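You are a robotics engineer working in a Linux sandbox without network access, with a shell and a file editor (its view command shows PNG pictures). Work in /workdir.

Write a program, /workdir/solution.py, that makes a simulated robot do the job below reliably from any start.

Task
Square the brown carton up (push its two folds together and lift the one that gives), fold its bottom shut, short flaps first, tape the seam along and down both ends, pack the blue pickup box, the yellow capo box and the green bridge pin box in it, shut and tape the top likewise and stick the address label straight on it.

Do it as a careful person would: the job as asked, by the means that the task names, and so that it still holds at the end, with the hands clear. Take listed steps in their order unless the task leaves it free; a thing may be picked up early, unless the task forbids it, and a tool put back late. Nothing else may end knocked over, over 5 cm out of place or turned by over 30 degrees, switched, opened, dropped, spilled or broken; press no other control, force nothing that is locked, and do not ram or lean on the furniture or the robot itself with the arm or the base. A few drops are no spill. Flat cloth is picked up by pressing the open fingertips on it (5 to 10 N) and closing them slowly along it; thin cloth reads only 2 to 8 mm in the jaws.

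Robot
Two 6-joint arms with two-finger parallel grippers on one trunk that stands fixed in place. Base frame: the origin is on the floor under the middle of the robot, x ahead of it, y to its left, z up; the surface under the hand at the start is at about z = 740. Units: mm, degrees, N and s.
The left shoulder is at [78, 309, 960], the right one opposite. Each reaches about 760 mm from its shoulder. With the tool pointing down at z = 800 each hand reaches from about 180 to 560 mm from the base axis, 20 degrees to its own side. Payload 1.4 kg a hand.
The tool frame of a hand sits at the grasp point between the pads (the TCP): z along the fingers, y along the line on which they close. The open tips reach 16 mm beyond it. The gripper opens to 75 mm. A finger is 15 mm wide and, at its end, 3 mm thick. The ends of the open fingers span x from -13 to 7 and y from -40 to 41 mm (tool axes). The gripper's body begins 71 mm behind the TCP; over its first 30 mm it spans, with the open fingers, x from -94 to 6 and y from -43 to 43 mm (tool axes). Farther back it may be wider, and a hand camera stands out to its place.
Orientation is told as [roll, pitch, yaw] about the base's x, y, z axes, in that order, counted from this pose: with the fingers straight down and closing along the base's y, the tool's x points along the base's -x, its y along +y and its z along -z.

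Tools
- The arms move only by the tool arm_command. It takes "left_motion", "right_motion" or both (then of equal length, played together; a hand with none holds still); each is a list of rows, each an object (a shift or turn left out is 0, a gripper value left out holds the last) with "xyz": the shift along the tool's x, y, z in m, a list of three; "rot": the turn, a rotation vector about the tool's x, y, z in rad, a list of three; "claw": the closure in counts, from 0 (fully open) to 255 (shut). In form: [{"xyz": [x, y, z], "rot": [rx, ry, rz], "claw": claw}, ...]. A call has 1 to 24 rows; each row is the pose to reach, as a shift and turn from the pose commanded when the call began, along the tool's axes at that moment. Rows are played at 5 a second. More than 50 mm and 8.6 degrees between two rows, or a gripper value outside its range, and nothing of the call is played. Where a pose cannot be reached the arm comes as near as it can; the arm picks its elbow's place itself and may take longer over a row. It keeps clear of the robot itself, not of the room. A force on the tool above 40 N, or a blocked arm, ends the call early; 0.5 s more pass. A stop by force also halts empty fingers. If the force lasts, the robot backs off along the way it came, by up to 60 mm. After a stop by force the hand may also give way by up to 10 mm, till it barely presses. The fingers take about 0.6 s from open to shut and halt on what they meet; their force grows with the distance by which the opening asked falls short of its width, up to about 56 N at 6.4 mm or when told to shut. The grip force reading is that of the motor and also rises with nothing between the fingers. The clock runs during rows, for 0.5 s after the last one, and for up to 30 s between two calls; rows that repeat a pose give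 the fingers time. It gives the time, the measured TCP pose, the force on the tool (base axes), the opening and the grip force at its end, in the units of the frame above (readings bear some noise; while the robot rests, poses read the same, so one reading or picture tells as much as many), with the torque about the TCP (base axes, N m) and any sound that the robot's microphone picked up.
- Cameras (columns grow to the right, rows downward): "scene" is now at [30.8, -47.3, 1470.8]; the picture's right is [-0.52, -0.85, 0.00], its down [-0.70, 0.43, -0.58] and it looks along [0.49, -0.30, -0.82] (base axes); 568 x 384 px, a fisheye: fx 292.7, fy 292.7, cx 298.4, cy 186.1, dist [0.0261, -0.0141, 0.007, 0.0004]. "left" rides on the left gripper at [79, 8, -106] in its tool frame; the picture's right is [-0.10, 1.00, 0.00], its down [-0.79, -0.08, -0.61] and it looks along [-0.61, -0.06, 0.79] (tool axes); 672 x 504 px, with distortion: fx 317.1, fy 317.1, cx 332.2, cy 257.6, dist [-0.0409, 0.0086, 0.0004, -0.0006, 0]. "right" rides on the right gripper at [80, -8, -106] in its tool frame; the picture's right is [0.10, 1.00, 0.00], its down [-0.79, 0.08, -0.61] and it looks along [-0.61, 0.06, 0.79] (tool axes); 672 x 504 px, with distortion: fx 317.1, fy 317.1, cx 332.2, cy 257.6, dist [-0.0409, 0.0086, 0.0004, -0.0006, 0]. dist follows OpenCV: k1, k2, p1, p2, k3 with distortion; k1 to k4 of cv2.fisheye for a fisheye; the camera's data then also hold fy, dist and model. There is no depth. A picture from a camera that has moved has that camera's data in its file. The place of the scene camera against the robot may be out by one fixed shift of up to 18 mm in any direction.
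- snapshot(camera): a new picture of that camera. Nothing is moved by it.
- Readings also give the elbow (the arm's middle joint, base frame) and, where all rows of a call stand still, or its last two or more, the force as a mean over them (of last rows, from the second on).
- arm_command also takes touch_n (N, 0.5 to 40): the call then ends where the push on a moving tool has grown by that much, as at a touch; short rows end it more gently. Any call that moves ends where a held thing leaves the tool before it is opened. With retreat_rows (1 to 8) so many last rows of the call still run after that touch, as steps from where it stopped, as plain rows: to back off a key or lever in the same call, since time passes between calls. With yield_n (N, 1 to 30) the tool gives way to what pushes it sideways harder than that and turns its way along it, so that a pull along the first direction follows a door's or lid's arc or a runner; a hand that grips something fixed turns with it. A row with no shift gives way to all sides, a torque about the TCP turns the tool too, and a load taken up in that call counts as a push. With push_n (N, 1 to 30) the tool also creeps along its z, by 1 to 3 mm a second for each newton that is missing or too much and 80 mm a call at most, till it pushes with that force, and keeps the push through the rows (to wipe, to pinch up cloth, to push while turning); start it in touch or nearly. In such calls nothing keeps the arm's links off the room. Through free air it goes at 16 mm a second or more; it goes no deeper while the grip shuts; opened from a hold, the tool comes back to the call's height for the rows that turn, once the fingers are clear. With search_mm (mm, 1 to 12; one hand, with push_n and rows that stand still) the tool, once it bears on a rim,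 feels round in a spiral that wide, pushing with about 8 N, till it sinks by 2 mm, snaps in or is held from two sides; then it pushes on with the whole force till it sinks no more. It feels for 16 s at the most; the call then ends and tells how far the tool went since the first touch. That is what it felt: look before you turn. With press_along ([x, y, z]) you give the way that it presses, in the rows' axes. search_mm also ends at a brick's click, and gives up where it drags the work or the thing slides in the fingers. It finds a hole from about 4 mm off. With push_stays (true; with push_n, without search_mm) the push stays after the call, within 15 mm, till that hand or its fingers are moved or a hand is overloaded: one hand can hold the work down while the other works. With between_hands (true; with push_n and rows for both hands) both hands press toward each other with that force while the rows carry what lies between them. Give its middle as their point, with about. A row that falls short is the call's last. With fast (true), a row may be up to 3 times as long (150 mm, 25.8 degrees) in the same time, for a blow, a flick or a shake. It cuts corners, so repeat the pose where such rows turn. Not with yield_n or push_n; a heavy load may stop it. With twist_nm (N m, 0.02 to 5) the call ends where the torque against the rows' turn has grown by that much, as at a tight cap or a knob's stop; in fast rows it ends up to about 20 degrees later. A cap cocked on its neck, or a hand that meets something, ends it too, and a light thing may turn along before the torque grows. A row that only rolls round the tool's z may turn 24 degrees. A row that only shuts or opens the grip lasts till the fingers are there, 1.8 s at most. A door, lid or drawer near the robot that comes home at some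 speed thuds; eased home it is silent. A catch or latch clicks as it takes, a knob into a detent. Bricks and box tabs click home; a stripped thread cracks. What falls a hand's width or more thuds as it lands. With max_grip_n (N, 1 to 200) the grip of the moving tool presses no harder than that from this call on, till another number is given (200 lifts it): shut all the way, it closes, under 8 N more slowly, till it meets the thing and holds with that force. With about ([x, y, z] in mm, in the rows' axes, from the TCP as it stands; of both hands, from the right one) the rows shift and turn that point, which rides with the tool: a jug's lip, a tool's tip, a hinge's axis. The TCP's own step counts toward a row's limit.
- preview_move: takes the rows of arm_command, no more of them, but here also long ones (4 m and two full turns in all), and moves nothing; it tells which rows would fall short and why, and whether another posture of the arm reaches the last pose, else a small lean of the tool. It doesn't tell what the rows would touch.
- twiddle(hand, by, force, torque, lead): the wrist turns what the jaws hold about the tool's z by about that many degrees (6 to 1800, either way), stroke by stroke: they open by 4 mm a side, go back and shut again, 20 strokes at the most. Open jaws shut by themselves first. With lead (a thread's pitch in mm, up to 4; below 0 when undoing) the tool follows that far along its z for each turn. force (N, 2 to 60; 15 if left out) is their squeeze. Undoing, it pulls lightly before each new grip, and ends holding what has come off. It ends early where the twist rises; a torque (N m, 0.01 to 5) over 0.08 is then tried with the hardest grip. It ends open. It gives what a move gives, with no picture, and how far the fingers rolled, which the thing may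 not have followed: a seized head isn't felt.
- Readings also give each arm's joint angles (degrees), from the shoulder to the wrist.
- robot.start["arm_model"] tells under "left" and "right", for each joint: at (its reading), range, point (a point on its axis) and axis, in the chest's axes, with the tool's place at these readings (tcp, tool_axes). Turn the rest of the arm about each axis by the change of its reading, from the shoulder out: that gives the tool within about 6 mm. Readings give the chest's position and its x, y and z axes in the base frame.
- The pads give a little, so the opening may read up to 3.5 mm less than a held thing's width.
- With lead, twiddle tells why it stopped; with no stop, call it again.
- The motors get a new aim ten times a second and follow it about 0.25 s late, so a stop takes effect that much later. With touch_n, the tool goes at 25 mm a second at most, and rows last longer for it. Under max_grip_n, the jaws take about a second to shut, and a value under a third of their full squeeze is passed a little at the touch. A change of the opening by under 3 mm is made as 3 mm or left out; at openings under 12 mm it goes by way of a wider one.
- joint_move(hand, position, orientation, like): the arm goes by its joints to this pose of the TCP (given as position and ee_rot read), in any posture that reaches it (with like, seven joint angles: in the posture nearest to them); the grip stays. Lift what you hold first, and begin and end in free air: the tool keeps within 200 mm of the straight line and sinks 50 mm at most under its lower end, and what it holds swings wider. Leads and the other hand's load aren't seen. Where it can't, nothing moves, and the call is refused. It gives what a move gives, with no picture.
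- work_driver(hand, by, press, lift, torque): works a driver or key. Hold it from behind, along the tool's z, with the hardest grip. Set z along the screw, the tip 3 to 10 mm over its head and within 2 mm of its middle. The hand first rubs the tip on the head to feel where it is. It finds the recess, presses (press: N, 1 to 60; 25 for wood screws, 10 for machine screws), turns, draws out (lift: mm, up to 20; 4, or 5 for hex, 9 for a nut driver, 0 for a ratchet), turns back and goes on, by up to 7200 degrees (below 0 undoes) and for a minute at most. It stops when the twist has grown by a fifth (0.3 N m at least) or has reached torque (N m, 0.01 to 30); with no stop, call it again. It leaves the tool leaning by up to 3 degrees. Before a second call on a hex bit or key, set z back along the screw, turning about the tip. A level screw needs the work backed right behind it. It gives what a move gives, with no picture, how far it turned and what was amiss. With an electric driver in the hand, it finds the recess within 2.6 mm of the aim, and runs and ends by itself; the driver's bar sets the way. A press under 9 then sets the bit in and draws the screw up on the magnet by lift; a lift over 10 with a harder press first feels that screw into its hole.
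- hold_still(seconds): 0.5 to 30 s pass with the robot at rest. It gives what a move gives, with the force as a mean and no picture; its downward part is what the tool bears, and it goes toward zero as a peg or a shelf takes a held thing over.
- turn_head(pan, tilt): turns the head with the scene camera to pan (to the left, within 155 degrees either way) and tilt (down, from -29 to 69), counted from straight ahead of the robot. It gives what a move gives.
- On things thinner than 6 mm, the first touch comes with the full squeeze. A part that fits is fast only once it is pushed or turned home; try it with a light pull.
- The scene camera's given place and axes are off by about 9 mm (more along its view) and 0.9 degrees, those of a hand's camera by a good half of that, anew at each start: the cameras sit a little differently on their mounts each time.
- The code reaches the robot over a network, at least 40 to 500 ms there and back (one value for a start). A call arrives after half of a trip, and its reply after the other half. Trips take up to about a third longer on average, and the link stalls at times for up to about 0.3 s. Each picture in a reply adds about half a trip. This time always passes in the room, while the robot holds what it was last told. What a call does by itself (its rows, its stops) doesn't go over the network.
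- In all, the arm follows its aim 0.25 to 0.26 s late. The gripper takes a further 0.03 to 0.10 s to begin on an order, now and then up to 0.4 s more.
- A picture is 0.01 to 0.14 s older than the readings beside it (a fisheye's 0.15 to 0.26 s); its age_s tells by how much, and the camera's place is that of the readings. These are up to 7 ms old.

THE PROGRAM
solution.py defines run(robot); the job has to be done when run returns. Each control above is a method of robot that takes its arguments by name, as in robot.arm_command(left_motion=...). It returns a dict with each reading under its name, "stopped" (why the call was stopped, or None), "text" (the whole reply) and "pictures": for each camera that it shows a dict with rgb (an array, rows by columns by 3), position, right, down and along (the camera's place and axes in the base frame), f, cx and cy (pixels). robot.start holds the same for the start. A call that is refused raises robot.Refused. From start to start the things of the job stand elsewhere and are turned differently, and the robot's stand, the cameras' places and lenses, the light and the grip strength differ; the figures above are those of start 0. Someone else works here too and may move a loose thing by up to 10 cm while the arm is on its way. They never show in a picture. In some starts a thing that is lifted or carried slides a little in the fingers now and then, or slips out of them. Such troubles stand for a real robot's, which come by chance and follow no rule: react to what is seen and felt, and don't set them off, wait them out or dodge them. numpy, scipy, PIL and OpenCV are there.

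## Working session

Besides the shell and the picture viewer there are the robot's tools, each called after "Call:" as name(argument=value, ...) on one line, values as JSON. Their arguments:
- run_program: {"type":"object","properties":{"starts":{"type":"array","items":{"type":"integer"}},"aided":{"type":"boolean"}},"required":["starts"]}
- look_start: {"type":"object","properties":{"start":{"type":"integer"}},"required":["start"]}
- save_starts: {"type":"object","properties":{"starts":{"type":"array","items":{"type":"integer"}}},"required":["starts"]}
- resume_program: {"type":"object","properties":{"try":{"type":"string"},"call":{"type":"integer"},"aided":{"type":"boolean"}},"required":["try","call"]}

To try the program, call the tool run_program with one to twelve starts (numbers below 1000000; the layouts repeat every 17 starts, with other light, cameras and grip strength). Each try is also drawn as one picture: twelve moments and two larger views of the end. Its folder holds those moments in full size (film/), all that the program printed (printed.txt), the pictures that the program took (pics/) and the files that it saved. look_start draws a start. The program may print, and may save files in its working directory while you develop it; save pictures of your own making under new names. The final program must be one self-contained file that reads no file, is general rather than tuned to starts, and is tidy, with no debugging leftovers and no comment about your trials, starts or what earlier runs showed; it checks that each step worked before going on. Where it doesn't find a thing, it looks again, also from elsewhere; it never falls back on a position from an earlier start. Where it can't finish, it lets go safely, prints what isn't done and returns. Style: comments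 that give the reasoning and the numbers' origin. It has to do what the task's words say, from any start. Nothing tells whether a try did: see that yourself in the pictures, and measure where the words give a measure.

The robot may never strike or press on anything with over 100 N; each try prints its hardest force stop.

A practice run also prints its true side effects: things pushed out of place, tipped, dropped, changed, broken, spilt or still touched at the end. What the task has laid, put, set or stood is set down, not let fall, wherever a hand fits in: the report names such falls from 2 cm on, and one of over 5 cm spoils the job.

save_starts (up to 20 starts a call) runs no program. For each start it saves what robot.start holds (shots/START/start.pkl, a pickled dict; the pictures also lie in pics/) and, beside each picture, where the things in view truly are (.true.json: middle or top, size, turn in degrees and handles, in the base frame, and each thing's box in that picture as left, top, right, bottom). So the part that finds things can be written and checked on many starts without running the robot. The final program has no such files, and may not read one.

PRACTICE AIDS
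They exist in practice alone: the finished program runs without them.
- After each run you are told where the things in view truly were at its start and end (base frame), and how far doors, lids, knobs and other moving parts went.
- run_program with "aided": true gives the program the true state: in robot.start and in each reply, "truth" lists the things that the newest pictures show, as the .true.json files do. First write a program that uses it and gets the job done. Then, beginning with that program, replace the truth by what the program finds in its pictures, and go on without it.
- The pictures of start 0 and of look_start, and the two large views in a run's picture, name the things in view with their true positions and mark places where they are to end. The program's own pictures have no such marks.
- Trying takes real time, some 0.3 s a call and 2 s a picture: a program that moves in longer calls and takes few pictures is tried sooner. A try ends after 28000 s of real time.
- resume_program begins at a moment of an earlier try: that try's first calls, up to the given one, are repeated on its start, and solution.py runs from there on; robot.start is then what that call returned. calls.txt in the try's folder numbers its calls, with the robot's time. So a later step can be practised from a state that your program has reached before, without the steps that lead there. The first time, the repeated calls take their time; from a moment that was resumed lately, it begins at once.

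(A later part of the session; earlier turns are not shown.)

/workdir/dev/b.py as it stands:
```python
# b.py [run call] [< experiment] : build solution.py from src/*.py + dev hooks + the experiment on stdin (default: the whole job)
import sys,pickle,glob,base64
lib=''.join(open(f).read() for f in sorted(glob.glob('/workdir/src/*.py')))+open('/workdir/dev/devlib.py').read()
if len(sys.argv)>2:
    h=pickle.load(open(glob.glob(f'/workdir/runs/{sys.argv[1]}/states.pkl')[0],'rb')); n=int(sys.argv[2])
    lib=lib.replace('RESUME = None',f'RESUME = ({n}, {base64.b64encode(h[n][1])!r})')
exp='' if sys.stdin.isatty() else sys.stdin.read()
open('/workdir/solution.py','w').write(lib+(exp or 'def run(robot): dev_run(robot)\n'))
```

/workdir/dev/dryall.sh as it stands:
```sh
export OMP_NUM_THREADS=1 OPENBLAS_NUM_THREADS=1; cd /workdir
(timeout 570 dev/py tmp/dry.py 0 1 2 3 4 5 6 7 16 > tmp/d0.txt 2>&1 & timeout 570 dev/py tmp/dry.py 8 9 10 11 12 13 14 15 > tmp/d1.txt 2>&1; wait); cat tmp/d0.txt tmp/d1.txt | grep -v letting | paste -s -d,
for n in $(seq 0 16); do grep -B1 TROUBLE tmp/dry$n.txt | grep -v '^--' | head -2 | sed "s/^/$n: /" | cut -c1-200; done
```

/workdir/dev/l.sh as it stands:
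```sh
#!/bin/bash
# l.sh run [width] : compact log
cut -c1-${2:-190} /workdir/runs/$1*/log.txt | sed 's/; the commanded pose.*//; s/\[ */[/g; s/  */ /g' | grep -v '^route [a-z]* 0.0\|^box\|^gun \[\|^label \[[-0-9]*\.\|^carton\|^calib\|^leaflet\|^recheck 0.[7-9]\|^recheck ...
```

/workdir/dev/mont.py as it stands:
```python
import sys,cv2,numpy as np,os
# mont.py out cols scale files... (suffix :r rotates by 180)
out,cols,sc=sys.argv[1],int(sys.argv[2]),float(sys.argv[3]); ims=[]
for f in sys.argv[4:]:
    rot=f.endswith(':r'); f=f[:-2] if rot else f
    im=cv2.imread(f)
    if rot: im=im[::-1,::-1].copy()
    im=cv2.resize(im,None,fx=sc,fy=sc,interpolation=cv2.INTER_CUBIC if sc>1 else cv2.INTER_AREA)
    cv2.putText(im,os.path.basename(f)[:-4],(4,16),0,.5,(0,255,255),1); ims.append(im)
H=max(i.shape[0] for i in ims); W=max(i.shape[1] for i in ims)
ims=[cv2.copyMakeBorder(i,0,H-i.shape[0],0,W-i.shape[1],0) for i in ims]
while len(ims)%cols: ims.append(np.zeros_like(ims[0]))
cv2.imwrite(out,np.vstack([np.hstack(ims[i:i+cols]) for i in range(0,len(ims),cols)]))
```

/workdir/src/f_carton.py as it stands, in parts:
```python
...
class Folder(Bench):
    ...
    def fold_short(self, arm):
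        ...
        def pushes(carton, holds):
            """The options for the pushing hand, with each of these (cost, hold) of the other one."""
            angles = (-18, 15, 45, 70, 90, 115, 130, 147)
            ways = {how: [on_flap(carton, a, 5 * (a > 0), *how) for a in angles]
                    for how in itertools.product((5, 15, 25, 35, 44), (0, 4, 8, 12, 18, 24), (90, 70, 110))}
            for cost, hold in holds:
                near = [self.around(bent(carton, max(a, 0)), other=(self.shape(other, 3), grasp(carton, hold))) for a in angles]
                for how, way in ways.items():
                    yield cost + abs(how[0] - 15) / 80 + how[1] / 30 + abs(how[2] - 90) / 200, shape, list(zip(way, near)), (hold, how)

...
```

```bash
cd /workdir && cp -r src bak/src_091 && sed -i 's/angles = (-18, 15, 45, 70, 90, 115, 130, 147)/angles = (-18, 15, 45, 70, 90, 115, 135, 147)/' src/f_carton.py
export OMP_NUM_THREADS=1 OPENBLAS_NUM_THREADS=1; dev/py tmp/dry.py 8; grep -n 'TROUBLE\|unreach\|choose fold' tmp/dry8.txt | head; python3 dev/b.py < /dev/null; wc solution.py
```

```text
8 None 32 3693
40:choose fold a short flap 0.79 [] 
42:choose fold a short flap 0.79 [] 
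53:choose fold a short flap -0.44 [] station 4/8 room 34 q[51 47 54 45 75 -9] gap -6 to 19 [328 -213 954] by [-6 -33 -82 14] other0 29 other1 20
55:choose fold a short flap -0.44 [] station 4/8 room 34 q[51 47 54 45 75 -9] gap -6 to 19 [328 -213 954] by [-6 -33 -82 14] other0 29 other1 20
169:choose fold a short flap 1.0 [] 
171:choose fold a short flap 1.0 [] 
182:choose fold a short flap 1.0 [] 
184:choose fold a short flap 1.0 [] 
  2637  18832 145266 solution.py
```

Call:
run_program(starts=[11,0,2], aided=true)

```text
start 11: the program ran to its end; ended at 291 s after 123 calls; force stops 1, the hardest at 40 N; side effects: none; picture: runs/091_start11/film.png
truly, at the start (base frame, mm): brown carton middle [386.0, -157.0, 742.0], turned -86.0 degrees; blue pickup box middle [261.0, 81.0, 758.0], turned 111.0 degrees; brown carton inside top [342.0, -160.0, 818.0], turned -86.0 degrees; yellow capo box middle [411.0, 72.0, 754.0], turned 136.0 degrees; green bridge pin box middle [453.0, 190.0, 753.0], turned 128.0 degrees; address label middle [584.0, 97.0, 815.0], turned -85.0 degrees; knurled brass nut middle [256.0, 400.0, 756.0], turned -90.0 degrees; chrome dome knob middle [310.0, 410.0, 749.0], turned -90.0 degrees; knurled brass nut middle [256.0, 350.0, 756.0], turned -90.0 degrees; new potentiometer middle [363.0, 417.0, 758.0], turned -90.0 degrees; chrome dome knob middle [310.0, 350.0, 749.0], turned -90.0 degrees; nut rail middle [256.0, 350.0, 747.0], turned -90.0 degrees; brown carton left bottom flap middle [299.0, -128.0, 748.0], turned to 0.0 degrees (shut 90.0, open 0.0); brown carton front bottom flap middle [298.0, -163.0, 742.0], turned to 0.0 degrees (shut 90.0, open 0.0); new potentiometer middle [363.0, 349.0,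 758.0], turned -90.0 degrees; knurled brass nut middle [256.0, 300.0, 756.0], turned -90.0 degrees
truly, at the end (base frame, mm): brown carton middle [387.0, -76.0, 757.0], turned -87.0 degrees; blue pickup box middle [260.0, 82.0, 758.0], turned 110.0 degrees; brown carton inside top [343.0, -88.0, 833.0], turned -87.0 degrees; yellow capo box middle [411.0, 72.0, 754.0], turned 136.0 degrees; green bridge pin box middle [453.0, 190.0, 753.0], turned 128.0 degrees; address label middle [584.0, 97.0, 815.0], turned -85.0 degrees; brown carton back bottom flap middle [305.0, -219.0, 817.0], turned to 0.0 degrees (shut 90.0, open 0.0); brown carton back wall middle [394.0, -215.0, 817.0], turned to 150.0 degrees (shut 90.0, open 0.0); brown carton right bottom flap middle [311.0, -259.0, 771.0], turned to 0.7 degrees (shut 90.0, open 0.0); brown carton left bottom flap middle [301.0, -40.0, 804.0], turned to 0.0 degrees (shut 90.0, open 0.0); brown carton back top flap middle [483.0, -210.0, 817.0], turned to 0.0 degrees (shut 90.0, open 0.0); brown carton left wall middle [385.0, -36.0, 804.0], turned to 30.0 degrees (shut 90.0, open 0.0); brown carton right top flap middle [481.0, -251.0, 770.0], turned to 0.2 degrees (shut 90.0, open 0.0); red tape gun middle [420.0, -524.0, 769.0], turned 2.0 degrees; knurled brass nut middle [256.0, 300.0, 756.0], turned -90.0 degrees; chrome dome knob middle [310.0, 290.0, 749.0], turned -90.0 degrees
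truly, parts that move: brown carton left bottom flap turns from 90 (shut) to 0 (open) degrees: 0 at the start, 0 to 0 on the way, 0 at the end; brown carton front bottom flap turns from 90 (shut) to 0 (open) degrees: 0 at the start, 0 to 0.6 on the way, 0.6 at the end; brown carton back bottom flap turns from 90 (shut) to 0 (open) degrees: 0 at the start, 0 to 0 on the way, 0 at the end; brown carton left wall turns from 90 (shut) to 0 (open) degrees: 2 at the start, 2 to 83.4 on the way, 30 at the end; brown carton left top flap turns from 90 (shut) to 0 (open) degrees: 0 at the start, 0 to 0 on the way, 0 at the end; brown carton front top flap turns from 90 (shut) to 0 (open) degrees: 0 at the start, 0 to 0.5 on the way, 0.3 at the end; brown carton back wall turns from 90 (shut) to 0 (open) degrees: 178 at the start, 96.6 to 178 on the way, 150 at the end; brown carton back top flap turns from 90 (shut) to 0 (open) degrees: 0 at the start, 0 to 0 on the way, 0 at the end
stopped in row 24 (left hand): the force on the tool passed its limit at 40 N (the readings are from after the stop); the commanded pose is now the measured one; letting go and looking again
the carton is not to be seen; letting go and looking again
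the carton is not to be seen; letting go and looking again
the carton is not to be seen; letting go and looking again
the carton is not to be seen; letting go and looking again
END get its hands free

start 0: the program ran to its end; ended at 418 s after 201 calls; force stops 0; side effects: none; picture: runs/091_start0/film.png
truly, at the start (base frame, mm): brown carton middle [316.0, -141.0, 742.0], turned -73.0 degrees; blue pickup box middle [301.0, 97.0, 758.0], turned 33.0 degrees; brown carton inside top [274.0, -154.0, 818.0], turned -73.0 degrees; yellow capo box middle [437.0, 114.0, 754.0], turned 108.0 degrees; green bridge pin box middle [465.0, 1.0, 753.0], turned -165.0 degrees; address label middle [571.0, 99.0, 815.0], turned -75.0 degrees; knurled brass nut middle [256.0, 350.0, 756.0], turned -90.0 degrees; chrome dome knob middle [310.0, 360.0, 749.0], turned -90.0 degrees; brown carton left wall middle [306.0, -107.0, 748.0], turned to 2.0 degrees (shut 90.0, open 0.0); brown carton left bottom flap middle [225.0, -132.0, 748.0], turned to 0.0 degrees (shut 90.0, open 0.0); brown carton front bottom flap middle [232.0, -167.0, 742.0], turned to 0.0 degrees (shut 90.0, open 0.0); new potentiometer middle [363.0, 367.0, 758.0], turned -90.0 degrees; knurled brass nut middle [256.0, 300.0, 756.0], turned -90.0 degrees; chrome dome knob middle [310.0, 300.0, 749.0], turned -90.0 degrees; brown carton back wall middle [361.0, -284.0, 751.0], turned to 178.0 degrees (shut 90.0, open 0.0); brown carton left top flap middle [387.0, -82.0, 748.0], turned to 0.0 degrees (shut 90.0, open 0.0)
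truly, at the end (base frame, mm): brown carton middle [305.0, -158.0, 742.0], turned -74.0 degrees; blue pickup box middle [301.0, 97.0, 758.0], turned 33.0 degrees; brown carton inside top [262.0, -170.0, 818.0], turned -74.0 degrees; yellow capo box middle [437.0, 114.0, 754.0], turned 108.0 degrees; green bridge pin box middle [465.0, 1.0, 753.0], turned -165.0 degrees; address label middle [571.0, 99.0, 815.0], turned -75.0 degrees; brown carton back bottom flap middle [259.0, -326.0, 751.0], turned to 0.1 degrees (shut 90.0, open 0.0); brown carton back wall middle [345.0, -302.0, 751.0], turned to 178.0 degrees (shut 90.0, open 0.0); brown carton back top flap middle [431.0, -278.0, 751.0], turned to 0.4 degrees (shut 90.0, open 0.0); knurled brass nut middle [256.0, 250.0, 756.0], turned -90.0 degrees; chrome dome knob middle [310.0, 240.0, 749.0], turned -90.0 degrees; new potentiometer middle [363.0, 231.0, 758.0], turned -90.0 degrees; brown carton front bottom flap middle [219.0, -181.0, 742.0], turned to 0.6 degrees (shut 90.0, open 0.0); knurled brass nut middle [256.0, 300.0, 756.0], turned -90.0 degrees; cream coil cover middle [422.0, 230.0, 749.0], turned -90.0 degrees; brown carton left bottom flap middle [213.0, -147.0, 748.0], turned to -0.2 degrees (shut 90.0, open 0.0)
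truly, parts that move: brown carton left wall turns from 90 (shut) to 0 (open) degrees: 2 at the start, 2 to 2 on the way, 2 at the end; brown carton left bottom flap turns from 90 (shut) to 0 (open) degrees: 0 at the start, -0.2 to 0 on the way, -0.2 at the end; brown carton front bottom flap turns from 90 (shut) to 0 (open) degrees: 0 at the start, 0 to 0.6 on the way, 0.6 at the end; brown carton back wall turns from 90 (shut) to 0 (open) degrees: 178 at the start, 178 to 178 on the way, 178 at the end; brown carton left top flap turns from 90 (shut) to 0 (open) degrees: 0 at the start, 0 to 0.4 on the way, 0.4 at the end; brown carton back bottom flap turns from 90 (shut) to 0 (open) degrees: 0 at the start, 0 to 0.1 on the way, 0.1 at the end; brown carton front top flap turns from 90 (shut) to 0 (open) degrees: 0 at the start, -0.1 to 0.2 on the way, -0 at the end; brown carton back top flap turns from 90 (shut) to 0 (open) degrees: 0 at the start, 0 to 0.5 on the way, 0.4 at the end
the carton does not open; letting go and looking again
the carton does not open; letting go and looking again
the carton does not open; letting go and looking again
the carton does not open; letting go and looking again
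END square the carton up

start 2: the program ran to its end; ended at 1364 s after 838 calls; force stops 0; side effects: none; picture: runs/091_start2/film.png
truly, at the start (base frame, mm): brown carton middle [414.0, -90.0, 742.0], turned -88.0 degrees; blue pickup box middle [367.0, 196.0, 758.0], turned -94.0 degrees; brown carton inside top [370.0, -91.0, 818.0], turned -88.0 degrees; yellow capo box middle [480.0, 97.0, 754.0], turned -87.0 degrees; green bridge pin box middle [575.0, 79.0, 753.0], turned -49.0 degrees; address label middle [700.0, 174.0, 815.0], turned -105.0 degrees; brown carton front bottom flap middle [325.0, -92.0, 742.0], turned to 0.0 degrees (shut 90.0, open 0.0); brown carton left bottom flap middle [328.0, -57.0, 748.0], turned to 0.0 degrees (shut 90.0, open 0.0); knurled brass nut middle [356.0, 350.0, 756.0], turned -90.0 degrees; brown carton back bottom flap middle [329.0, -242.0, 751.0], turned to 0.0 degrees (shut 90.0, open 0.0); chrome dome knob middle [410.0, 340.0, 749.0], turned -90.0 degrees; brown carton left wall middle [413.0, -54.0, 748.0], turned to 2.0 degrees (shut 90.0, open 0.0); new potentiometer middle [463.0, 331.0, 758.0], turned -90.0 degrees; brown carton back wall middle [418.0, -239.0, 751.0], turned to 178.0 degrees (shut 90.0, open 0.0); knurled brass nut middle [356.0, 400.0, 756.0], turned -90.0 degrees; nut rail middle [356.0, 400.0, 747.0], turned -90.0 degrees
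truly, at the end (base frame, mm): brown carton middle [489.0, -215.0, 793.0], turned -86.0 degrees; yellow capo box middle [448.0, -219.0, 761.0], turned 94.0 degrees; green bridge pin box middle [431.0, -218.0, 788.0], turned -86.0 degrees; address label middle [700.0, 174.0, 815.0], turned -105.0 degrees; brown carton back top flap middle [337.0, -229.0, 881.0], turned to 1.4 degrees (shut 90.0, open 0.0); brown carton right top flap middle [416.0, -299.0, 854.0], turned to 68.0 degrees (shut 90.0, open 0.0); brown carton back wall middle [336.0, -230.0, 792.0], turned to 92.0 degrees (shut 90.0, open 0.0); brown carton right wall middle [419.0, -334.0, 792.0], turned to 88.0 degrees (shut 90.0, open 0.0); brown carton front top flap middle [488.0, -215.0, 881.0], turned to 1.2 degrees (shut 90.0, open 0.0); brown carton left top flap middle [409.0, -147.0, 851.0], turned to 72.8 degrees (shut 90.0, open 0.0); brown carton right bottom flap middle [416.0, -296.0, 746.0], turned to 89.7 degrees (shut 90.0, open 0.0); brown carton left wall middle [405.0, -111.0, 792.0], turned to 88.0 degrees (shut 90.0, open 0.0); red tape gun middle [513.0, -447.0, 769.0], turned 38.0 degrees; knurled brass nut middle [356.0, 350.0, 756.0], turned -90.0 degrees; chrome dome knob middle [410.0, 340.0, 749.0], turned -90.0 degrees; bass side tuner middle [382.0, -650.0, 766.0], turned -90.0 degrees
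truly, parts that move: brown carton front bottom flap turns from 90 (shut) to 0 (open) degrees: 0 at the start, -2.7 to 90.4 on the way, 89.9 at the end; brown carton left bottom flap turns from 90 (shut) to 0 (open) degrees: 0 at the start, 0 to 164.2 on the way, 89.7 at the end; brown carton back bottom flap turns from 90 (shut) to 0 (open) degrees: 0 at the start, -15.6 to 90.3 on the way, 90 at the end; brown carton left wall turns from 90 (shut) to 0 (open) degrees: 2 at the start, 2 to 135 on the way, 88 at the end; brown carton back wall turns from 90 (shut) to 0 (open) degrees: 178 at the start, 45 to 178 on the way, 92 at the end; brown carton left top flap turns from 90 (shut) to 0 (open) degrees: 0 at the start, -1.5 to 121.1 on the way, 72.8 at the end; brown carton front top flap turns from 90 (shut) to 0 (open) degrees: 0 at the start, -3.5 to 4.2 on the way, 1.2 at the end; brown carton back top flap turns from 90 (shut) to 0 (open) degrees: 0 at the start, -0.7 to 3.5 on the way, 1.4 at the end
stopped in row 5 (right hand): the held thing left the tool; the commanded pose is now the measured one; letting go and looking again
END crease the left top flap
```

```bash
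cd /workdir; dev/l.sh 091_start2 170
```

```text
survey dz -4.9 front 298.0 border 255.0 leaflet [776 -171 872] gun [649 -468 771] label [705 167 814] ['blue pickup box', 'yellow capo box', 'green bridge pin box']
gauge [6. -5.1 0.2] -0.54 res [0.6 1.3 2.6]
 48 watch [422 -170 748] y-88 r0 sq2 | err [1 -1 1] [0 0 1] sq0 
== 48 square the carton up #1 (100 s)
 55 close [417 -170 748] y-89 r0 sq2 | err [-4 -1 2] [0 0 0] sq0 
28 -16.6
 77 watch [435 -183 819] y-92 r0 sq84 BB-5 LB6 | err [1 0 1] [0 0 0] sq0 TRUE BB0
== 77 stand the carton up #1 (131 s)
dry spot 0.01 [417 -161 865] y-88 r270 sq84 
 82 close [433 -183 818] y-92 r0 sq85 BB-4 BT-3 LB5 | err [-1 1 -1] [0 0 0] sq0 
 99 watch [422 -149 867] y-82 r270 sq78 FB3 BB-4 BT-3 | err [2 -1 1] [0 0 0] sq0 
dry spot 0.01 [417 -236 865] y-88 r90 sq78 
dry spot 0.01 [417 -215 865] y-59 r90 sq78 
dry gun spot (array([-0., -30., 0.]), np.float64(39.0)) 0.26
== 99 move the gun for the bottom #1 (158 s)
 102 gun gun err [1 0 1]
seize gun 21.8 51.1
 120 watch [423 -149 866] y-82 r270 sq78 BB-5 BT-3 | err [3 -1 0] [0 0 0] sq0 
dry spot 0.01 [417 -236 865] y-88 r90 sq78 
dry spot 0.01 [417 -215 865] y-59 r90 sq78 
dry gun spot (array([-0., -0., 0.]), np.float64(0.0)) 0.12
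== 120 fold the right bottom flap #1 (177 s)
dry spot 0.01 [417 -161 865] y-88 r270 sq78 
 123 close [422 -150 868] y-83 r270 sq78 BB-4 BT-3 | err [2 -2 2] [0 0 0] sq-0 
 134 close [415 -161 868] y-87 r270 sq78 BB-3 BT-3 | err [2 -1 1] [0 0 1] sq-0 
 138 push l err [11 1 2] F [-1 -2 0] r err [-35 -6 7] F [4 2 -9]
 139 push l err [13 2 2] F [-2 -1 -1] r err [-28 -7 9] F [3 1 -9]
 140 push l err [12 2 1] F [-1 1 -1] r err [-5 -7 -5] F [0 -1 -2]
 depth -32
 141 push l err [12 4 0] F [-1 4 -2] r err [4 2 3] F [0 -4 -4]
 142 push r err [-2 0 -1] F [0 0 1]
 150 watch [433 -147 867] y-87 r270 sq87 RB75 BB-7 BT-3 | err [3 -1 1] [0 0 0] sq0 
dry spot 0.01 [417 -236 865] y-88 r90 sq87 
dry spot 0.01 [417 -215 865] y-59 r90 sq87 
dry gun spot (array([-0., -0., 0.]), np.float64(0.0)) 0.17
== 150 fold the left bottom flap #1 (215 s)
dry spot 0.01 [417 -161 865] y-88 r270 sq87 
dry spot 0.07 [405 -242 865] y-88 r270 sq87 
choose fold a short flap 0.14 [] station 3/8 room 38 q[43 36 70 50 66 20] gap -3 to 19 [341 -160 954] by [7 -20 -27 0] other0 57 other1 41
 153 close [432 -145 866] y-87 r270 sq87 RB74 BB-7 BT-3 | err [2 1 0] [0 0 0] sq0 
choose fold a short flap 0.27 [] station 3/8 room 38 q[43 36 70 50 66 20] gap -2 to 19 [340 -160 954] by [7 -26 -45 0] other0 59 other1 43
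 162 close [418 -160 869] y-87 r270 sq86 RB75 BB-7 BT-3 | err [1 -2 1] [0 1 0] sq0 
 170 push l err [-16 0 -6] F [2 0 -4] r err [3 0 2] F [-1 1 0]
 171 push l err [-18 2 0] F [2 0 -4] r err [4 0 2] F [-1 0 0]
 172 push l err [3 5 0] F [0 1 -4] r err [3 -2 2] F [-1 -2 0]
 depth -27
 173 push l err [2 10 -10] F [-1 4 0] r err [2 -4 2] F [-1 -5 0]
 174 push l err [0 0 -2] F [0 0 0]
 183 watch [406 -242 867] y-88 r270 sq87 RB72 BB-8 BT-3 LB93 | err [3 0 1] [0 0 0] sq-0 
dry spot 0.01 [417 -236 865] y-88 r90 sq87 
dry spot 0.01 [417 -215 865] y-59 r90 sq87 
dry gun spot (array([-0., -0., 0.]), np.float64(0.0)) 0.22
== 183 crease the left bottom flap #1 (257 s)
 186 close [406 -242 865] y-88 r270 sq87 RB72 BB-9 BT-3 LB92 | err [3 0 -1] [0 0 0] sq-0 
 193 astride r err [-5 -2 -9] F [0 0 -1]
195 STOP stopped in row 3 (right hand): the held thing left the tool
 204 watch [406 -239 867] y-89 r270 sq87 RB74 BB-8 BT-3 LB103 | err [3 1 1] [0 0 0] sq0 
dry spot 0.01 [417 -236 865] y-88 r90 sq87 
dry spot 0.01 [417 -215 865] y-59 r90 sq87 
dry gun spot (array([0., 0., 0.]), np.float64(0.0)) 0.14
== 204 crease the right bottom flap #1 (274 s)
 207 close [406 -240 866] y-89 r270 sq87 RB73 BB-7 BT-3 LB104 | err [3 0 0] [0 0 0] sq0 
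 214 astride r err [-2 1 -6] F [0 0 -3]
216 STOP stopped in row 3 (right hand): the held thing left the tool
 225 watch [403 -246 867] y-87 r270 sq87 RB94 BB-8 BT-3 LB90 | err [3 0 1] [0 0 0] sq0 
dry spot 0.01 [417 -236 865] y-88 r90 sq87 
dry spot 0.01 [417 -215 865] y-59 r90 sq87 
dry gun spot (array([-0., -0., 0.]), np.float64(0.0)) 0.23
dry spot 0.02 [417 -236 865] y-88 r270 sq87 
== 225 fold the back bottom flap #1 (290 s)
 228 close [402 -246 868] y-87 r270 sq88 RB93 BB-6 BT-3 LB89 | err [2 0 1] [0 0 0] sq1 
 237 rolled l err [5 3 7] F [2 -4 -7]
 244 watch [403 -239 867] y-86 r270 sq88 RB88 BB42 BT-3 LB90 | err [3 1 1] [0 0 1] sq-0 
dry spot 0.01 [417 -236 865] y-88 r90 sq88 
dry spot 0.01 [417 -215 865] y-59 r90 sq88 
dry gun spot (array([0., -0., 0.]), np.float64(0.0)) 0.15
dry spot 0.04 [417 -237 865] y-88 r270 sq88 
== 244 fold the front bottom flap #1 (308 s)
dry spot 0.09 [429 -215 865] y-58 r270 sq88 
 247 close [402 -241 867] y-86 r270 sq87 RB89 BB41 BT-3 LB89 | err [2 -1 1] [0 0 0] sq-0 
 253 rolled l err [1 1 7] F [0 -1 -7]
 266 watch [431 -208 866] y-59 r270 sq87 FB41 RB86 BB41 BT-3 LB88 | err [2 1 0] [0 0 1] sq0 
dry spot 0.01 [417 -236 848] y-88 r90 sq87 
dry spot 0.01 [417 -215 848] y-59 r90 sq87 
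dry gun spot (array([-0., -0., 0.]), np.float64(0.0)) 0.25
dry spot 0.05 [417 -236 865] y-88 r270 sq87 
== 266 place the carton for its long bottom flaps #1 (334 s)
 271 close [432 -210 865] y-59 r270 sq87 FB45 RB87 BB39 BT-3 LB88 | err [4 -1 -2] [0 0 1] sq0 
 282 watch [416 -236 868] y-89 r270 sq88 FB42 RB90 BB42 BT-3 LB92 | err [3 -1 1] [0 0 0] sq1 
dry spot 0.01 [417 -236 848] y-88 r90 sq88 
dry spot 0.01 [417 -215 848] y-59 r90 sq88 
dry gun spot (array([0., -0., 0.]), np.float64(0.0)) 0.27
dry spot 0.09 [417 -215 865] y-59 r270 sq88 
== 282 place the carton for taping its bottom #1 (356 s)
 287 close [413 -236 869] y-89 r270 sq88 FB45 RB89 BB42 BT-3 LB91 | err [1 -1 3] [0 0 0] sq0 
 301 watch [420 -213 867] y-58 r270 sq92 FB41 RB86 BB41 BT-3 LB88 | err [3 0 0] [0 0 0] sq-0 
dry spot 0.01 [417 -236 849] y-88 r90 sq92 
dry spot 0.08 [417 -215 849] y-59 r90 sq92 
dry gun spot (array([0., 0., 0.]), np.float64(0.0)) 0.39
dry spot 0.01 [417 -236 865] y-88 r270 sq92 
== 301 place the carton for its long bottom flaps #2 (375 s)
 306 close [421 -214 865] y-58 r270 sq93 FB44 RB87 BB39 BT-3 LB88 | err [4 -1 -2] [0 0 0] sq0 
 320 watch [415 -235 868] y-89 r270 sq88 FB42 RB94 BB42 BT-3 LB92 | err [2 0 2] [0 0 0] sq0 
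dry spot 0.01 [417 -236 847] y-88 r90 sq88 
dry spot 0.01 [417 -215 847] y-59 r90 sq88 
dry gun spot (array([0., 0., 0.]), np.float64(0.0)) 0.25
dry spot 0.09 [429 -215 865] y-58 r270 sq88 
== 320 place the carton for taping its bottom #2 (394 s)
 325 close [414 -235 868] y-89 r270 sq87 FB46 RB89 BB43 BT-3 LB91 | err [1 0 2] [0 0 0] sq-0 
 337 watch [444 -204 865] y-50 r270 sq87 FB42 RB85 BB41 BT-3 LB87 | err [3 0 -1] [0 0 0] sq-0 
dry spot 0.01 [417 -236 848] y-88 r90 sq87 
dry spot 0.01 [417 -215 848] y-59 r90 sq87 
dry gun spot (array([-0., -0., 0.]), np.float64(0.0)) 0.24
dry spot 0.07 [405 -242 865] y-88 r270 sq87 
== 337 fold the back bottom flap #2 (412 s)
 340 close [444 -204 867] y-50 r270 sq88 FB41 RB87 BB41 BT-3 LB88 | err [2 0 1] [0 0 0] sq0 
 349 rolled l err [-1 -1 9] F [0 0 -8]
 356 watch [444 -207 866] y-50 r270 sq88 FB41 RB85 BB44 BT-3 LB87 | err [2 0 0] [0 0 0] sq-0 
dry spot 0.01 [417 -236 848] y-88 r90 sq88 
dry spot 0.01 [417 -215 848] y-59 r90 sq88 
dry gun spot (array([-0., 0., 0.]), np.float64(0.0)) 0.31
dry spot 0.09 [417 -215 865] y-59 r270 sq88 
== 356 tape the bottom #1 (431 s)
 360 gun gun err [2 -2 3]
seize gun 21.9 50.7
 369 in hand taken centre [1 1 -5] handle [1 2 -5] tilt 0 0 w 21.9
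 374 in hand upright centre [4 -3 0] handle [4 -2 1] tilt 91 90 w 21.8
 377 close [443 -206 868] y-50 r270 sq89 FB43 RB85 BB43 BT-3 LB88 | err [1 2 2] [0 0 0] sq1 
 388 shut l err [-5 3 -3] F [0 0 -14]
 395 roll [-187 -5 2] err [0 0 1] w 21.8 L [-4 3 -3] 0
 396 roll [-144 -5 6] err [4 -1 -4] w 21.8 L [-4 2 -2] 2
 397 roll [-104 0 0 6] err [-1 -1 1] w 21.8 L [-5 3 -3] 2
 401 roll [-104 0 2] err [-1 0 0] w 21.8 L [-5 3 -3] 3
 402 roll [0 5 7] err [-8 -1 -1] w 21.8 L [-5 3 -3] 6
 406 roll [104 35 7] err [-6 -3 -1] w 21.8 L [-1 -1 0] 12
 407 roll [104 49 1] err [0 0 -1] w 21.8 L [-1 -1 0] 12
 414 roll [147 49 0 6] err [1 0 2] w 21.8 L [0 1 -4] 12
 420 roll [147 49 2] err [1 1 4] w 21.8 L [-1 1 -5] 12
 421 roll [192 49 5] err [-1 2 8] w 21.8 L [-1 1 -5] 14
422 TEXT ['heard: snap']
 422 roll [192 33 5] err [0 5 9] w 21.8 L [-1 1 -5] 15
 423 roll [192 45 0 10] err [2 0 -2] w 21.8 L [0 0 -5] 15
 432 in hand back centre [1 3 -6] handle [1 4 -5] tilt 0 0 w 21.8
 443 watch [445 -204 865] y-50 r270 sq88 FB81 RB88 BB84 BT-3 LB44 | err [3 1 -1] [0 0 0] sq0 TRUE FB90 BB90 LB91
 tape right 14 hue sat light [[-48.49, -47.31, -45.33], [0.45, 0.48, 0.51]]
 tape scene 14 hue sat light [[-60.15, -58.93, -58.21], [0.74, 0.78, 0.78]]
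 tape left 14 hue sat light [[-65.67, -64.85, -64.34], [1.0, 1.01, 1.04]]
tape [0.0, 1.0, 1.0] ['rip', 'rip', 'rip', 'rip', 'rip', 'rip', 'rip', 'rip', 'rip', 'rip', 'rip', 'rip', 'rip', 'rip', 'snap']
 449 watch [445 -205 867] y-51 r270 sq87 FB90 RB90 BB90 BT-3 LB90 | err [3 0 1] [0 0 -1] sq-1 
== 449 turn the carton from 270 degrees #1 (562 s)
dry spot 0.01 [417 -224 792] y-82 r90 sq87 
 456 close [442 -203 869] y-50 r270 sq88 FB90 RB90 BB90 BT-3 LB90 | err [0 2 3] [0 0 0] sq-0 
 471 watch [393 -213 820] y-59 r180 sq89 FB90 RB90 BB90 BT-3 LB90 | err [2 -2 2] [0 0 0] sq1 
== 471 turn the carton from 180 degrees #1 (584 s)
dry spot 0.01 [417 -224 792] y-82 r90 sq89 
 478 close [393 -213 820] y-58 r180 sq88 FB90 RB90 BB90 BT-3 LB90 | err [1 -1 2] [0 0 1] sq-0 
 493 watch [420 -221 793] y-88 r90 sq88 FB90 RB90 BB90 BT3 LB90 | err [3 0 1] [0 0 0] sq-0 
== 493 pack the blue pickup box #1 (608 s)
dry left (0, 0, 0) [370. 0. 779.7]
 496 blue pickup box err [-3 -1 -1]
seize blue pickup box 51.9 28.5
down [-0.3 0. 1.6]
 524 watch [419 -222 793] y-88 r90 sq88 FB90 RB90 BB90 BT3 LB90 | err [2 -1 1] [0 0 0] sq0 
== 524 pack the blue pickup box #2 (631 s)
choose pack the blue pickup box -0.07 [3, 1] station 4/6 room 40 q[21 27 102 48 91 -75] gap -4 to 12 [345 -227 881] by [-80 62 -62 0]
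 527 blue pickup box err [2 -1 0]
seize blue pickup box 51.7 31.1
 534 close [419 -222 794] y-88 r90 sq89 FB90 RB90 BB90 LB90 | err [2 -1 2] [0 0 0] sq1 
down [0.5 0. 0.7]
inside blue pickup box 3652
 553 blue pickup box err [37 0 3] in carton [-1 -29 34] yaw 1 tilt 0 age 0
 557 watch [419 -222 793] y-88 r90 sq88 FB90 RB90 BB90 BT3 LB90 | err [2 -1 1] [0 0 0] sq-0 
== 557 pack the yellow capo box #1 (662 s)
dry left (0, 0, 180) [370. 0. 770.5]
 560 yellow capo box err [-2 -2 0]
seize yellow capo box 46.8 27.0
down [1.4 -0.4 5.6]
 585 watch [419 -221 793] y-88 r90 sq88 FB90 RB90 BB90 BT3 LB90 | err [2 0 1] [0 0 0] sq0 
== 585 pack the yellow capo box #2 (685 s)
 589 yellow capo box err [-1 0 1]
seize yellow capo box 46.9 27.8
599 STOP stopped in row 5 (right hand): the held thing left the tool
599 TROUBLE stopped in row 5 (right hand): the held thing left the tool
 615 watch [418 -222 793] y-88 r90 sq88 FB90 RB90 BB90 BT3 LB90 | err [1 0 0] [0 0 0] sq0 
== 615 pack the yellow capo box #3 (710 s)
 619 yellow capo box err [-2 0 2]
seize yellow capo box 46.8 26.7
 632 close [418 -222 793] y-88 r90 sq89 FB90 RB90 BB90 BT3 LB90 | err [1 -1 1] [0 0 0] sq1 
down [7.1 1.1 7.3]
inside yellow capo box 5092
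 649 yellow capo box err [-8 -2 5] in carton [-1 -32 -21] yaw 181 tilt 0 age 0
 654 watch [405 -221 794] y-89 r90 sq88 FB90 RB90 BB90 BT3 LB90 | err [2 0 1] [0 0 0] sq-0 
== 654 pack the green bridge pin box #1 (747 s)
dry left (-30, 0, 180) [362. 0. 766.6]
 657 green bridge pin box err [1 -3 -1]
seize green bridge pin box 40.6 29.4
down [-2.3 1.5 1.4]
 681 watch [405 -221 793] y-89 r90 sq88 FB90 RB90 BB90 BT3 LB90 | err [2 0 1] [0 0 0] sq-0 
== 681 pack the green bridge pin box #2 (769 s)
 684 green bridge pin box err [0 -1 0]
seize green bridge pin box 40.7 27.3
 696 close [404 -221 793] y-89 r90 sq89 FB90 RB90 BB90 BT3 LB90 | err [1 0 1] [0 0 0] sq1 
down [2.6 1. 1.4]
inside green bridge pin box 3109
 706 green bridge pin box err [-4 -3 4] in carton [-2 -5 -17] yaw 1 tilt 0 age 0
 710 watch [405 -221 793] y-89 r90 sq88 FB90 RB90 BB90 BT3 LB90 | err [2 0 1] [0 0 0] sq0 
dry spot 0.32 [417 -236 792] y-88 r90 sq88 
dry spot 0.01 [417 -215 792] y-59 r90 sq88 
dry gun spot (array([0., 0., 0.]), np.float64(0.0)) 0.25
== 710 fold the right top flap #1 (800 s)
dry spot 0.01 [417 -161 792] y-88 r90 sq88 
 713 close [404 -221 795] y-89 r90 sq89 FB90 RB90 BB90 LB90 | err [1 -1 3] [0 0 0] sq1 
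 729 close [416 -169 793] y-88 r90 sq89 FB90 RB90 RT4 BB90 BT3 LB90 | err [2 0 -1] [1 0 1] sq1 
 735 push l err [4 -2 5] F [-1 -1 -1] r err [-23 -2 -5] F [2 1 -4]
 736 push l err [6 -1 4] F [-1 0 -1] r err [-20 -2 -2] F [2 0 -4]
 737 push l err [7 0 4] F [-1 2 -2] r err [-9 -6 1] F [1 -1 -5]
 depth -26
 738 push l err [7 2 3] F [-1 5 -2] r err [5 8 23] F [3 -5 -17]
 739 push r err [0 1 -1] F [0 0 0]
 747 watch [426 -161 793] y-86 r90 sq88 FB90 RB90 RT67 BB90 BT3 LB90 | err [2 0 1] [0 0 0] sq0 
dry spot 0.32 [417 -236 792] y-88 r90 sq88 
dry spot 0.01 [417 -215 792] y-59 r90 sq88 
dry gun spot (array([0., -0., 0.]), np.float64(0.0)) 0.31
== 747 fold the left top flap #1 (851 s)
dry spot 0.01 [417 -161 792] y-88 r90 sq88 
dry spot 0.32 [417 -236 792] y-88 r90 sq88 
 750 close [422 -159 794] y-85 r90 sq89 FB90 RB90 RT69 BB90 BT3 LB90 | err [-1 2 1] [0 0 1] sq1 
 761 close [424 -163 794] y-86 r90 sq89 FB90 RB90 RT69 BB90 BT4 LB90 LT-3 | err [0 -2 2] [0 0 0] sq1 
 765 push l err [-6 -4 -6] F [1 0 -4] r err [1 1 -1] F [0 0 1]
 766 push l err [-11 -2 -1] F [2 0 -4] r err [1 1 -1] F [0 0 0]
 767 push l err [-1 5 -2] F [0 1 -4] r err [1 -1 -1] F [0 -2 0]
 depth -29
 768 push l err [12 -12 19] F [-1 5 -6] r err [1 -2 -1] F [0 -5 0]
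 769 push l err [0 0 -2] F [0 0 0]
 778 watch [420 -232 793] y-86 r90 sq88 FB90 RB90 RT66 BB90 BT4 LB90 LT67 | err [3 0 1] [0 0 0] sq0 
dry spot 0.32 [417 -236 792] y-88 r90 sq88 
dry spot 0.01 [417 -215 792] y-59 r90 sq88 
dry gun spot (array([0., 0., 0.]), np.float64(0.0)) 0.29
== 778 crease the left top flap #1 (899 s)
 781 close [420 -232 793] y-86 r90 sq88 FB90 RB90 RT69 BB90 LB90 LT68 | err [3 0 1] [0 0 1] sq0 
 788 astride r err [-2 -2 3] F [1 0 -8]
 796 watch [420 -230 793] y-86 r90 sq88 FB90 RB90 RT66 BB90 BT4 LB90 LT70 | err [3 0 1] [0 0 0] sq0 
dry spot 0.32 [417 -236 792] y-88 r90 sq88 
dry spot 0.01 [417 -215 792] y-59 r90 sq88 
dry gun spot (array([0., 0., 0.]), np.float64(0.0)) 0.3
== 796 crease the left top flap #2 (918 s)
 799 close [420 -231 793] y-86 r90 sq88 FB90 RB90 RT69 BB90 LB90 LT72 | err [3 0 1] [0 0 0] sq0 
 802 astride r err [-3 -3 2] F [1 1 -8]
 810 watch [419 -230 793] y-86 r90 sq88 FB90 RB90 RT66 BB90 BT3 LB90 LT71 | err [3 0 0] [0 0 0] sq0 
dry spot 0.32 [417 -236 792] y-88 r90 sq88 
dry spot 0.01 [417 -215 792] y-59 r90 sq88 
dry gun spot (array([-0., 0., 0.]), np.float64(0.0)) 0.3
== 810 crease the left top flap #3 (935 s)
 813 close [420 -230 793] y-86 r90 sq88 FB90 RB90 RT68 BB90 LB90 LT72 | err [3 0 0] [0 0 0] sq0 
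 817 astride r err [-2 2 6] F [1 0 -10]
 825 watch [419 -228 793] y-87 r90 sq88 FB90 RB90 RT66 BB90 BT3 LB90 LT72 | err [3 0 0] [0 0 0] sq0 
dry spot 0.32 [417 -236 792] y-88 r90 sq88 
dry spot 0.01 [417 -215 792] y-59 r90 sq88 
dry gun spot (array([-0., -0., 0.]), np.float64(0.0)) 0.31
== 825 crease the left top flap #4 (951 s)
 828 close [420 -228 793] y-87 r90 sq88 FB90 RB90 RT68 BB90 LB90 LT72 | err [3 0 0] [0 0 0] sq0 
 830 astride r err [-3 -2 2] F [1 1 -8]
 838 watch [419 -227 793] y-87 r90 sq88 FB90 RB90 RT67 BB90 BT3 LB90 LT72 | err [3 0 1] [0 0 0] sq0 
dry spot 0.32 [417 -236 792] y-88 r90 sq88 
dry spot 0.01 [417 -215 792] y-59 r90 sq88 
dry gun spot (array([0., -0., 0.]), np.float64(0.0)) 0.31
END crease the left top flap 838 967 clock 1363.2
label [-376 22 -311] yaw -18.305293049450526 0 [76.0, 114.0, 0.0]
```

```bash
cd /workdir && dev/l.sh 091_start11 170; dev/l.sh 091_start0 170; sed -n '22,45p' runs/091_start11/trace.txt | cut -c1-220
```

```text
survey dz -3.1 front 188.0 border 205.0 leaflet [654 -213 874] gun [558 -573 771] label [582 91 816] ['blue pickup box', 'yellow capo box', 'green bridge pin box']
gauge [-2.2 -4.8 0.6] -0.33 res [0.8 0.8 2. ]
 48 watch [387 -236 748] y-86 r0 sq2 | err [-1 1 1] [0 0 0] sq0 
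== 48 square the carton up #1 (97 s)
 55 close [384 -238 748] y-86 r0 sq3 | err [-4 -1 2] [0 0 0] sq1 
28 -16.2
70 STOP stopped in row 24 (left hand): the force on the tool passed its limit at 40 N (the readings are from after the
70 TROUBLE stopped in row 24 (left hand): the force on the tool passed its limit at 40 N (the readings are from after the stop)
87 TROUBLE the carton is not to be seen
99 TROUBLE the carton is not to be seen
111 TROUBLE the carton is not to be seen
123 TROUBLE the carton is not to be seen
END get its hands free 123 241 clock 290.6
label [-316 219 67] yaw 1.3807522593878474 0 [76.0, 114.0, 0.0]
survey dz -0.9 front 193.0 border 150.0 leaflet [645 -211 872] gun [621 -632 771] label [571 92 815] ['blue pickup box', 'yellow capo box', 'green bridge pin box']
gauge [0.7 -5. 0.7] -0.49 res [1. 1.8 2.2]
 48 watch [337 -217 749] y-73 r0 sq2 | err [-1 0 2] [0 0 0] sq0 
== 48 square the carton up #1 (97 s)
 55 close [338 -219 746] y-73 r0 sq2 | err [0 -2 0] [0 0 0] sq0 
28 -1.2
33 -1.3
36 -1.4
68 TROUBLE the carton does not open
 84 watch [329 -216 748] y-71 r0 sq2 | err [0 -1 2] [0 0 0] sq0 
== 84 square the carton up #2 (139 s)
 91 close [328 -216 746] y-71 r0 sq2 | err [-2 -1 0] [0 0 0] sq0 
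28 -1.4
33 -1.7
36 -1.5
107 TROUBLE the carton does not open
 123 watch [327 -223 749] y-74 r0 sq2 | err [-1 -1 2] [0 0 0] sq0 
== 123 square the carton up #3 (182 s)
 130 close [328 -224 746] y-74 r0 sq2 | err [0 -2 0] [0 0 0] sq0 
28 -1.6
33 -1.2
36 -1.4
146 TROUBLE the carton does not open
 161 watch [324 -226 748] y-73 r0 sq3 | err [-1 -1 2] [0 0 0] sq1 
== 161 square the carton up #4 (224 s)
 168 close [326 -227 746] y-73 r0 sq3 | err [1 -1 -1] [0 0 0] sq1 
28 -1.7
33 -1.4
36 -1.5
185 TROUBLE the carton does not open
 201 watch [324 -235 749] y-75 r0 sq3 | err [0 -1 2] [0 0 0] sq1 
END square the carton up 201 265 clock 417.9
label [-251 326 66] yaw -0.13786644281385918 0 [76.0, 114.0, 0.0]
42 r tip [90 -560 934] err [2 -1 1] 0d want [0 0 0] F [-1 0 0] w75 |
43 l tip [292 116 1073] err [3 1 -1] 0d want [0 0 0] F [0 -2 -1] w75 |
44 r tip [294 -353 1037] err [-9 -23 -10] 14d want [0 0 0] F [0 0 0] w75 |
45 r tip [294 -353 1037] err [-1 -1 0] 0d want [0 0 0] F [1 1 -2] w75 |
49 r tip [90 -560 934] err [33 13 13] 20d want [0 0 0] F [0 0 1] w75 |
50 r tip [90 -560 934] err [0 -2 -1] 0d want [0 0 0] F [0 0 0] w75 |
51 l tip [374 -39 774] err [-1 3 -2] 0d want [0 0 0] F [0 -1 -1] w0 |
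52 r tip [399 -439 777] err [2 -2 -1] 0d want [0 0 0] F [0 0 0] w0 |
56 l tip [371 -41 775] err [0 2 -3] 0d want [0 0 0] F [0 -1 -1] w0 | r tip [397 -440 777] err [-1 0 -3] 0d want [0 0 0] F [0 0 1] w0 |
57 l tip [371 -41 775] err [-1 2 -3] 0d want [0 0 0] F [0 -1 -1] w0 | r tip [397 -440 777] err [-1 0 -4] 1d want [0 0 0] F [0 0 2] w0 |
58 l tip [371 -41 775] err [-2 1 0] 0d want [0 0 0] F [0 0 0] w0 | r tip [397 -440 777] err [-3 1 -1] 1d want [0 0 0] F [0 0 1] w0 |
59 l tip [371 -41 775] err [1 -1 1] 0d want [0 0 0] F [0 1 1] w0 | r tip [397 -440 777] err [2 -1 1] 1d want [0 0 0] F [0 0 -1] w0 |
60 l tip [371 -41 775] err [-1 0 0] 0d want [0 0 0] F [0 0 0] w0 | r tip [397 -440 777] err [3 -1 3] 1d want [0 0 0] F [0 0 -1] w0 |
61 r tip [397 -440 777] err [-1 -1 -1] 0d want [0 0 0] F [0 0 1] w0 |
62 l tip [371 -41 748] err [2 -2 4] 0d want [0 0 0] F [0 0 0] w0 | r tip [397 -440 750] err [-1 -1 2] 0d want [0 0 0] F [0 0 -1] w0 |
63 l tip [371 -41 748] err [2 -2 4] 0d want [0 0 0] F [0 0 0] w0 | r tip [397 -440 750] err [-1 -1 2] 0d want [0 0 0] F [0 0 -1] w0 |
64 l tip [371 -41 748] err [-1 0 -3] 0d want [0 0 0] F [0 1 1] w0 | r tip [397 -440 750] err [0 2 -1] 0d want [0 0 0] F [0 0 0] w0 |
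65 l tip [371 -41 748] err [0 -1 -2] 0d want [0 0 0] F [0 0 0] w0 |
66 l tip [371 -43 743] err [-1 3 -1] 1d want [0 0 -5] F [0 -1 -4] w0 |
67 r tip [396 -430 747] err [-5 10 -3] 2d want [0 2 0] F [0 0 1] w0 |
68 l tip [372 -49 745] err [-2 4 -1] 1d want [1 -13 -7] F [1 -15 -8] w0 | r tip [396 -428 771] err [-7 20 -3] 4d want [-1 13 -1] F [-1 9 0] w0 |
69 l tip [372 -49 745] err [-6 -6 -1] 1d want [1 -13 -7] F [1 -9 -3] w0 | r tip [394 -403 826] err [-3 12 3] 3d want [-1 13 -3] F [-1 10 -5] w0 |
70 l tip [377 -132 763] err [-3 62 -18] 12d want [0 0 0] F [1 -12 -1] w0 | r tip [392 -366 877] err [-4 26 9] 2d want [0 0 0] F [0 2 -8] w0 |
71 l tip [374 -70 744] err [0 0 0] 0d want [0 0 0] F [0 0 0] w0 | r tip [388 -340 886] err [0 0 0] 0d want [0 0 0] F [0 0 0] w0 |
```

```bash
cd /workdir && awk '$1>=735 && $1<=740 || $1>=765 && $1<=770 || $1>=786 && $1<=792' runs/091_start2/trace.txt | cut -c1-200; ls runs/091_start2/v07[4-9]* ; python3 dev/mont.py tmp/m.png 3 0.8 runs/091_start2/v070[5-6]*.jpg runs/091_start2/v078[01]*.jpg runs/091_start2/v079[5-6]*.jpg
```

```text
735 r tip [422 -220 852] err [-25 -2 -5] 6d want [0 1 -5] F [2 1 -4] w0 | l tip [340 -107 889] err [5 -2 5] 2d want [0 -1 0] F [-1 -1 -1] w3 |
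736 r tip [432 -219 846] err [-21 -3 -2] 5d want [0 0 -4] F [2 0 -4] w0 | l tip [340 -107 889] err [7 -1 5] 2d want [0 0 0] F [-1 0 -1] w3 |
737 r tip [424 -223 817] err [-10 -7 1] 3d want [0 -2 -4] F [1 -1 -5] w0 | l tip [340 -107 889] err [8 0 4] 2d want [0 2 0] F [-1 2 -2] w3 |
738 r tip [408 -241 793] err [6 9 23] 2d want [0 -4 -3] F [3 -5 -17] w0 | l tip [340 -107 889] err [8 1 3] 2d want [0 4 0] F [-1 5 -2] w3 |
739 r tip [402 -224 864] err [0 1 -1] 0d want [0 0 0] F [0 0 0] w0 | l tip [340 -107 889] err [7 -1 5] 2d want [0 0 0] F [-1 0 -1] w3 |
740 r tip [402 -224 894] err [1 1 1] 0d want [0 0 0] F [0 0 -1] w0 |
765 l tip [390 -116 852] err [-7 -4 -6] 1d want [0 -1 -5] F [1 0 -4] w0 | r tip [355 -249 886] err [1 1 -1] 0d want [0 1 0] F [0 0 1] w3 |
766 l tip [397 -116 849] err [-12 -1 -1] 2d want [0 0 -4] F [2 0 -4] w0 | r tip [355 -249 886] err [1 1 -1] 0d want [0 0 0] F [0 0 0] w3 |
767 l tip [436 -109 819] err [-1 6 -2] 1d want [0 2 -4] F [0 1 -4] w0 | r tip [355 -249 886] err [1 -1 -1] 1d want [0 -2 0] F [0 -2 0] w3 |
768 l tip [421 -92 794] err [13 -12 19] 4d want [0 4 -3] F [-1 5 -6] w0 | r tip [355 -249 886] err [2 -2 -1] 1d want [0 -4 0] F [0 -5 0] w3 |
769 l tip [385 -112 865] err [0 0 -2] 0d want [0 0 0] F [0 0 0] w0 | r tip [355 -249 886] err [1 1 -1] 1d want [0 0 0] F [0 0 1] w3 |
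770 l tip [385 -112 895] err [-2 2 -6] 1d want [0 0 0] F [0 0 1] w0 |
786 r tip [384 -142 890] err [1 1 -1] 0d want [0 0 0] F [0 0 0] w52 |
787 r tip [384 -142 890] err [-1 -1 -3] 0d want [0 0 0] F [0 0 1] w52 |
788 r tip [384 -142 810] err [-3 -2 3] 1d want [0 0 -6] F [1 0 -8] w52 |
789 r tip [384 -140 810] err [-1 -4 3] 2d want [0 0 -4] F [0 1 -6] w44 |
790 r tip [383 -129 810] err [-1 -12 4] 3d want [0 0 -3] F [0 2 -7] w42 |
791 r tip [384 -142 810] err [-1 0 5] 1d want [0 0 -2] F [0 0 -4] w52 |
792 r tip [384 -142 880] err [0 -3 -1] 0d want [0 0 0] F [0 1 0] w52 |
runs/091_start2/v0745s.jpg
runs/091_start2/v0746l.jpg
runs/091_start2/v0747r.jpg
runs/091_start2/v0749s.jpg
runs/091_start2/v0750r.jpg
runs/091_start2/v0760s.jpg
runs/091_start2/v0761l.jpg
runs/091_start2/v0776s.jpg
runs/091_start2/v0777l.jpg
runs/091_start2/v0778r.jpg
runs/091_start2/v0780s.jpg
runs/091_start2/v0781r.jpg
runs/091_start2/v0794s.jpg
runs/091_start2/v0795l.jpg
runs/091_start2/v0796r.jpg
runs/091_start2/v0798s.jpg
runs/091_start2/v0799r.jpg
```

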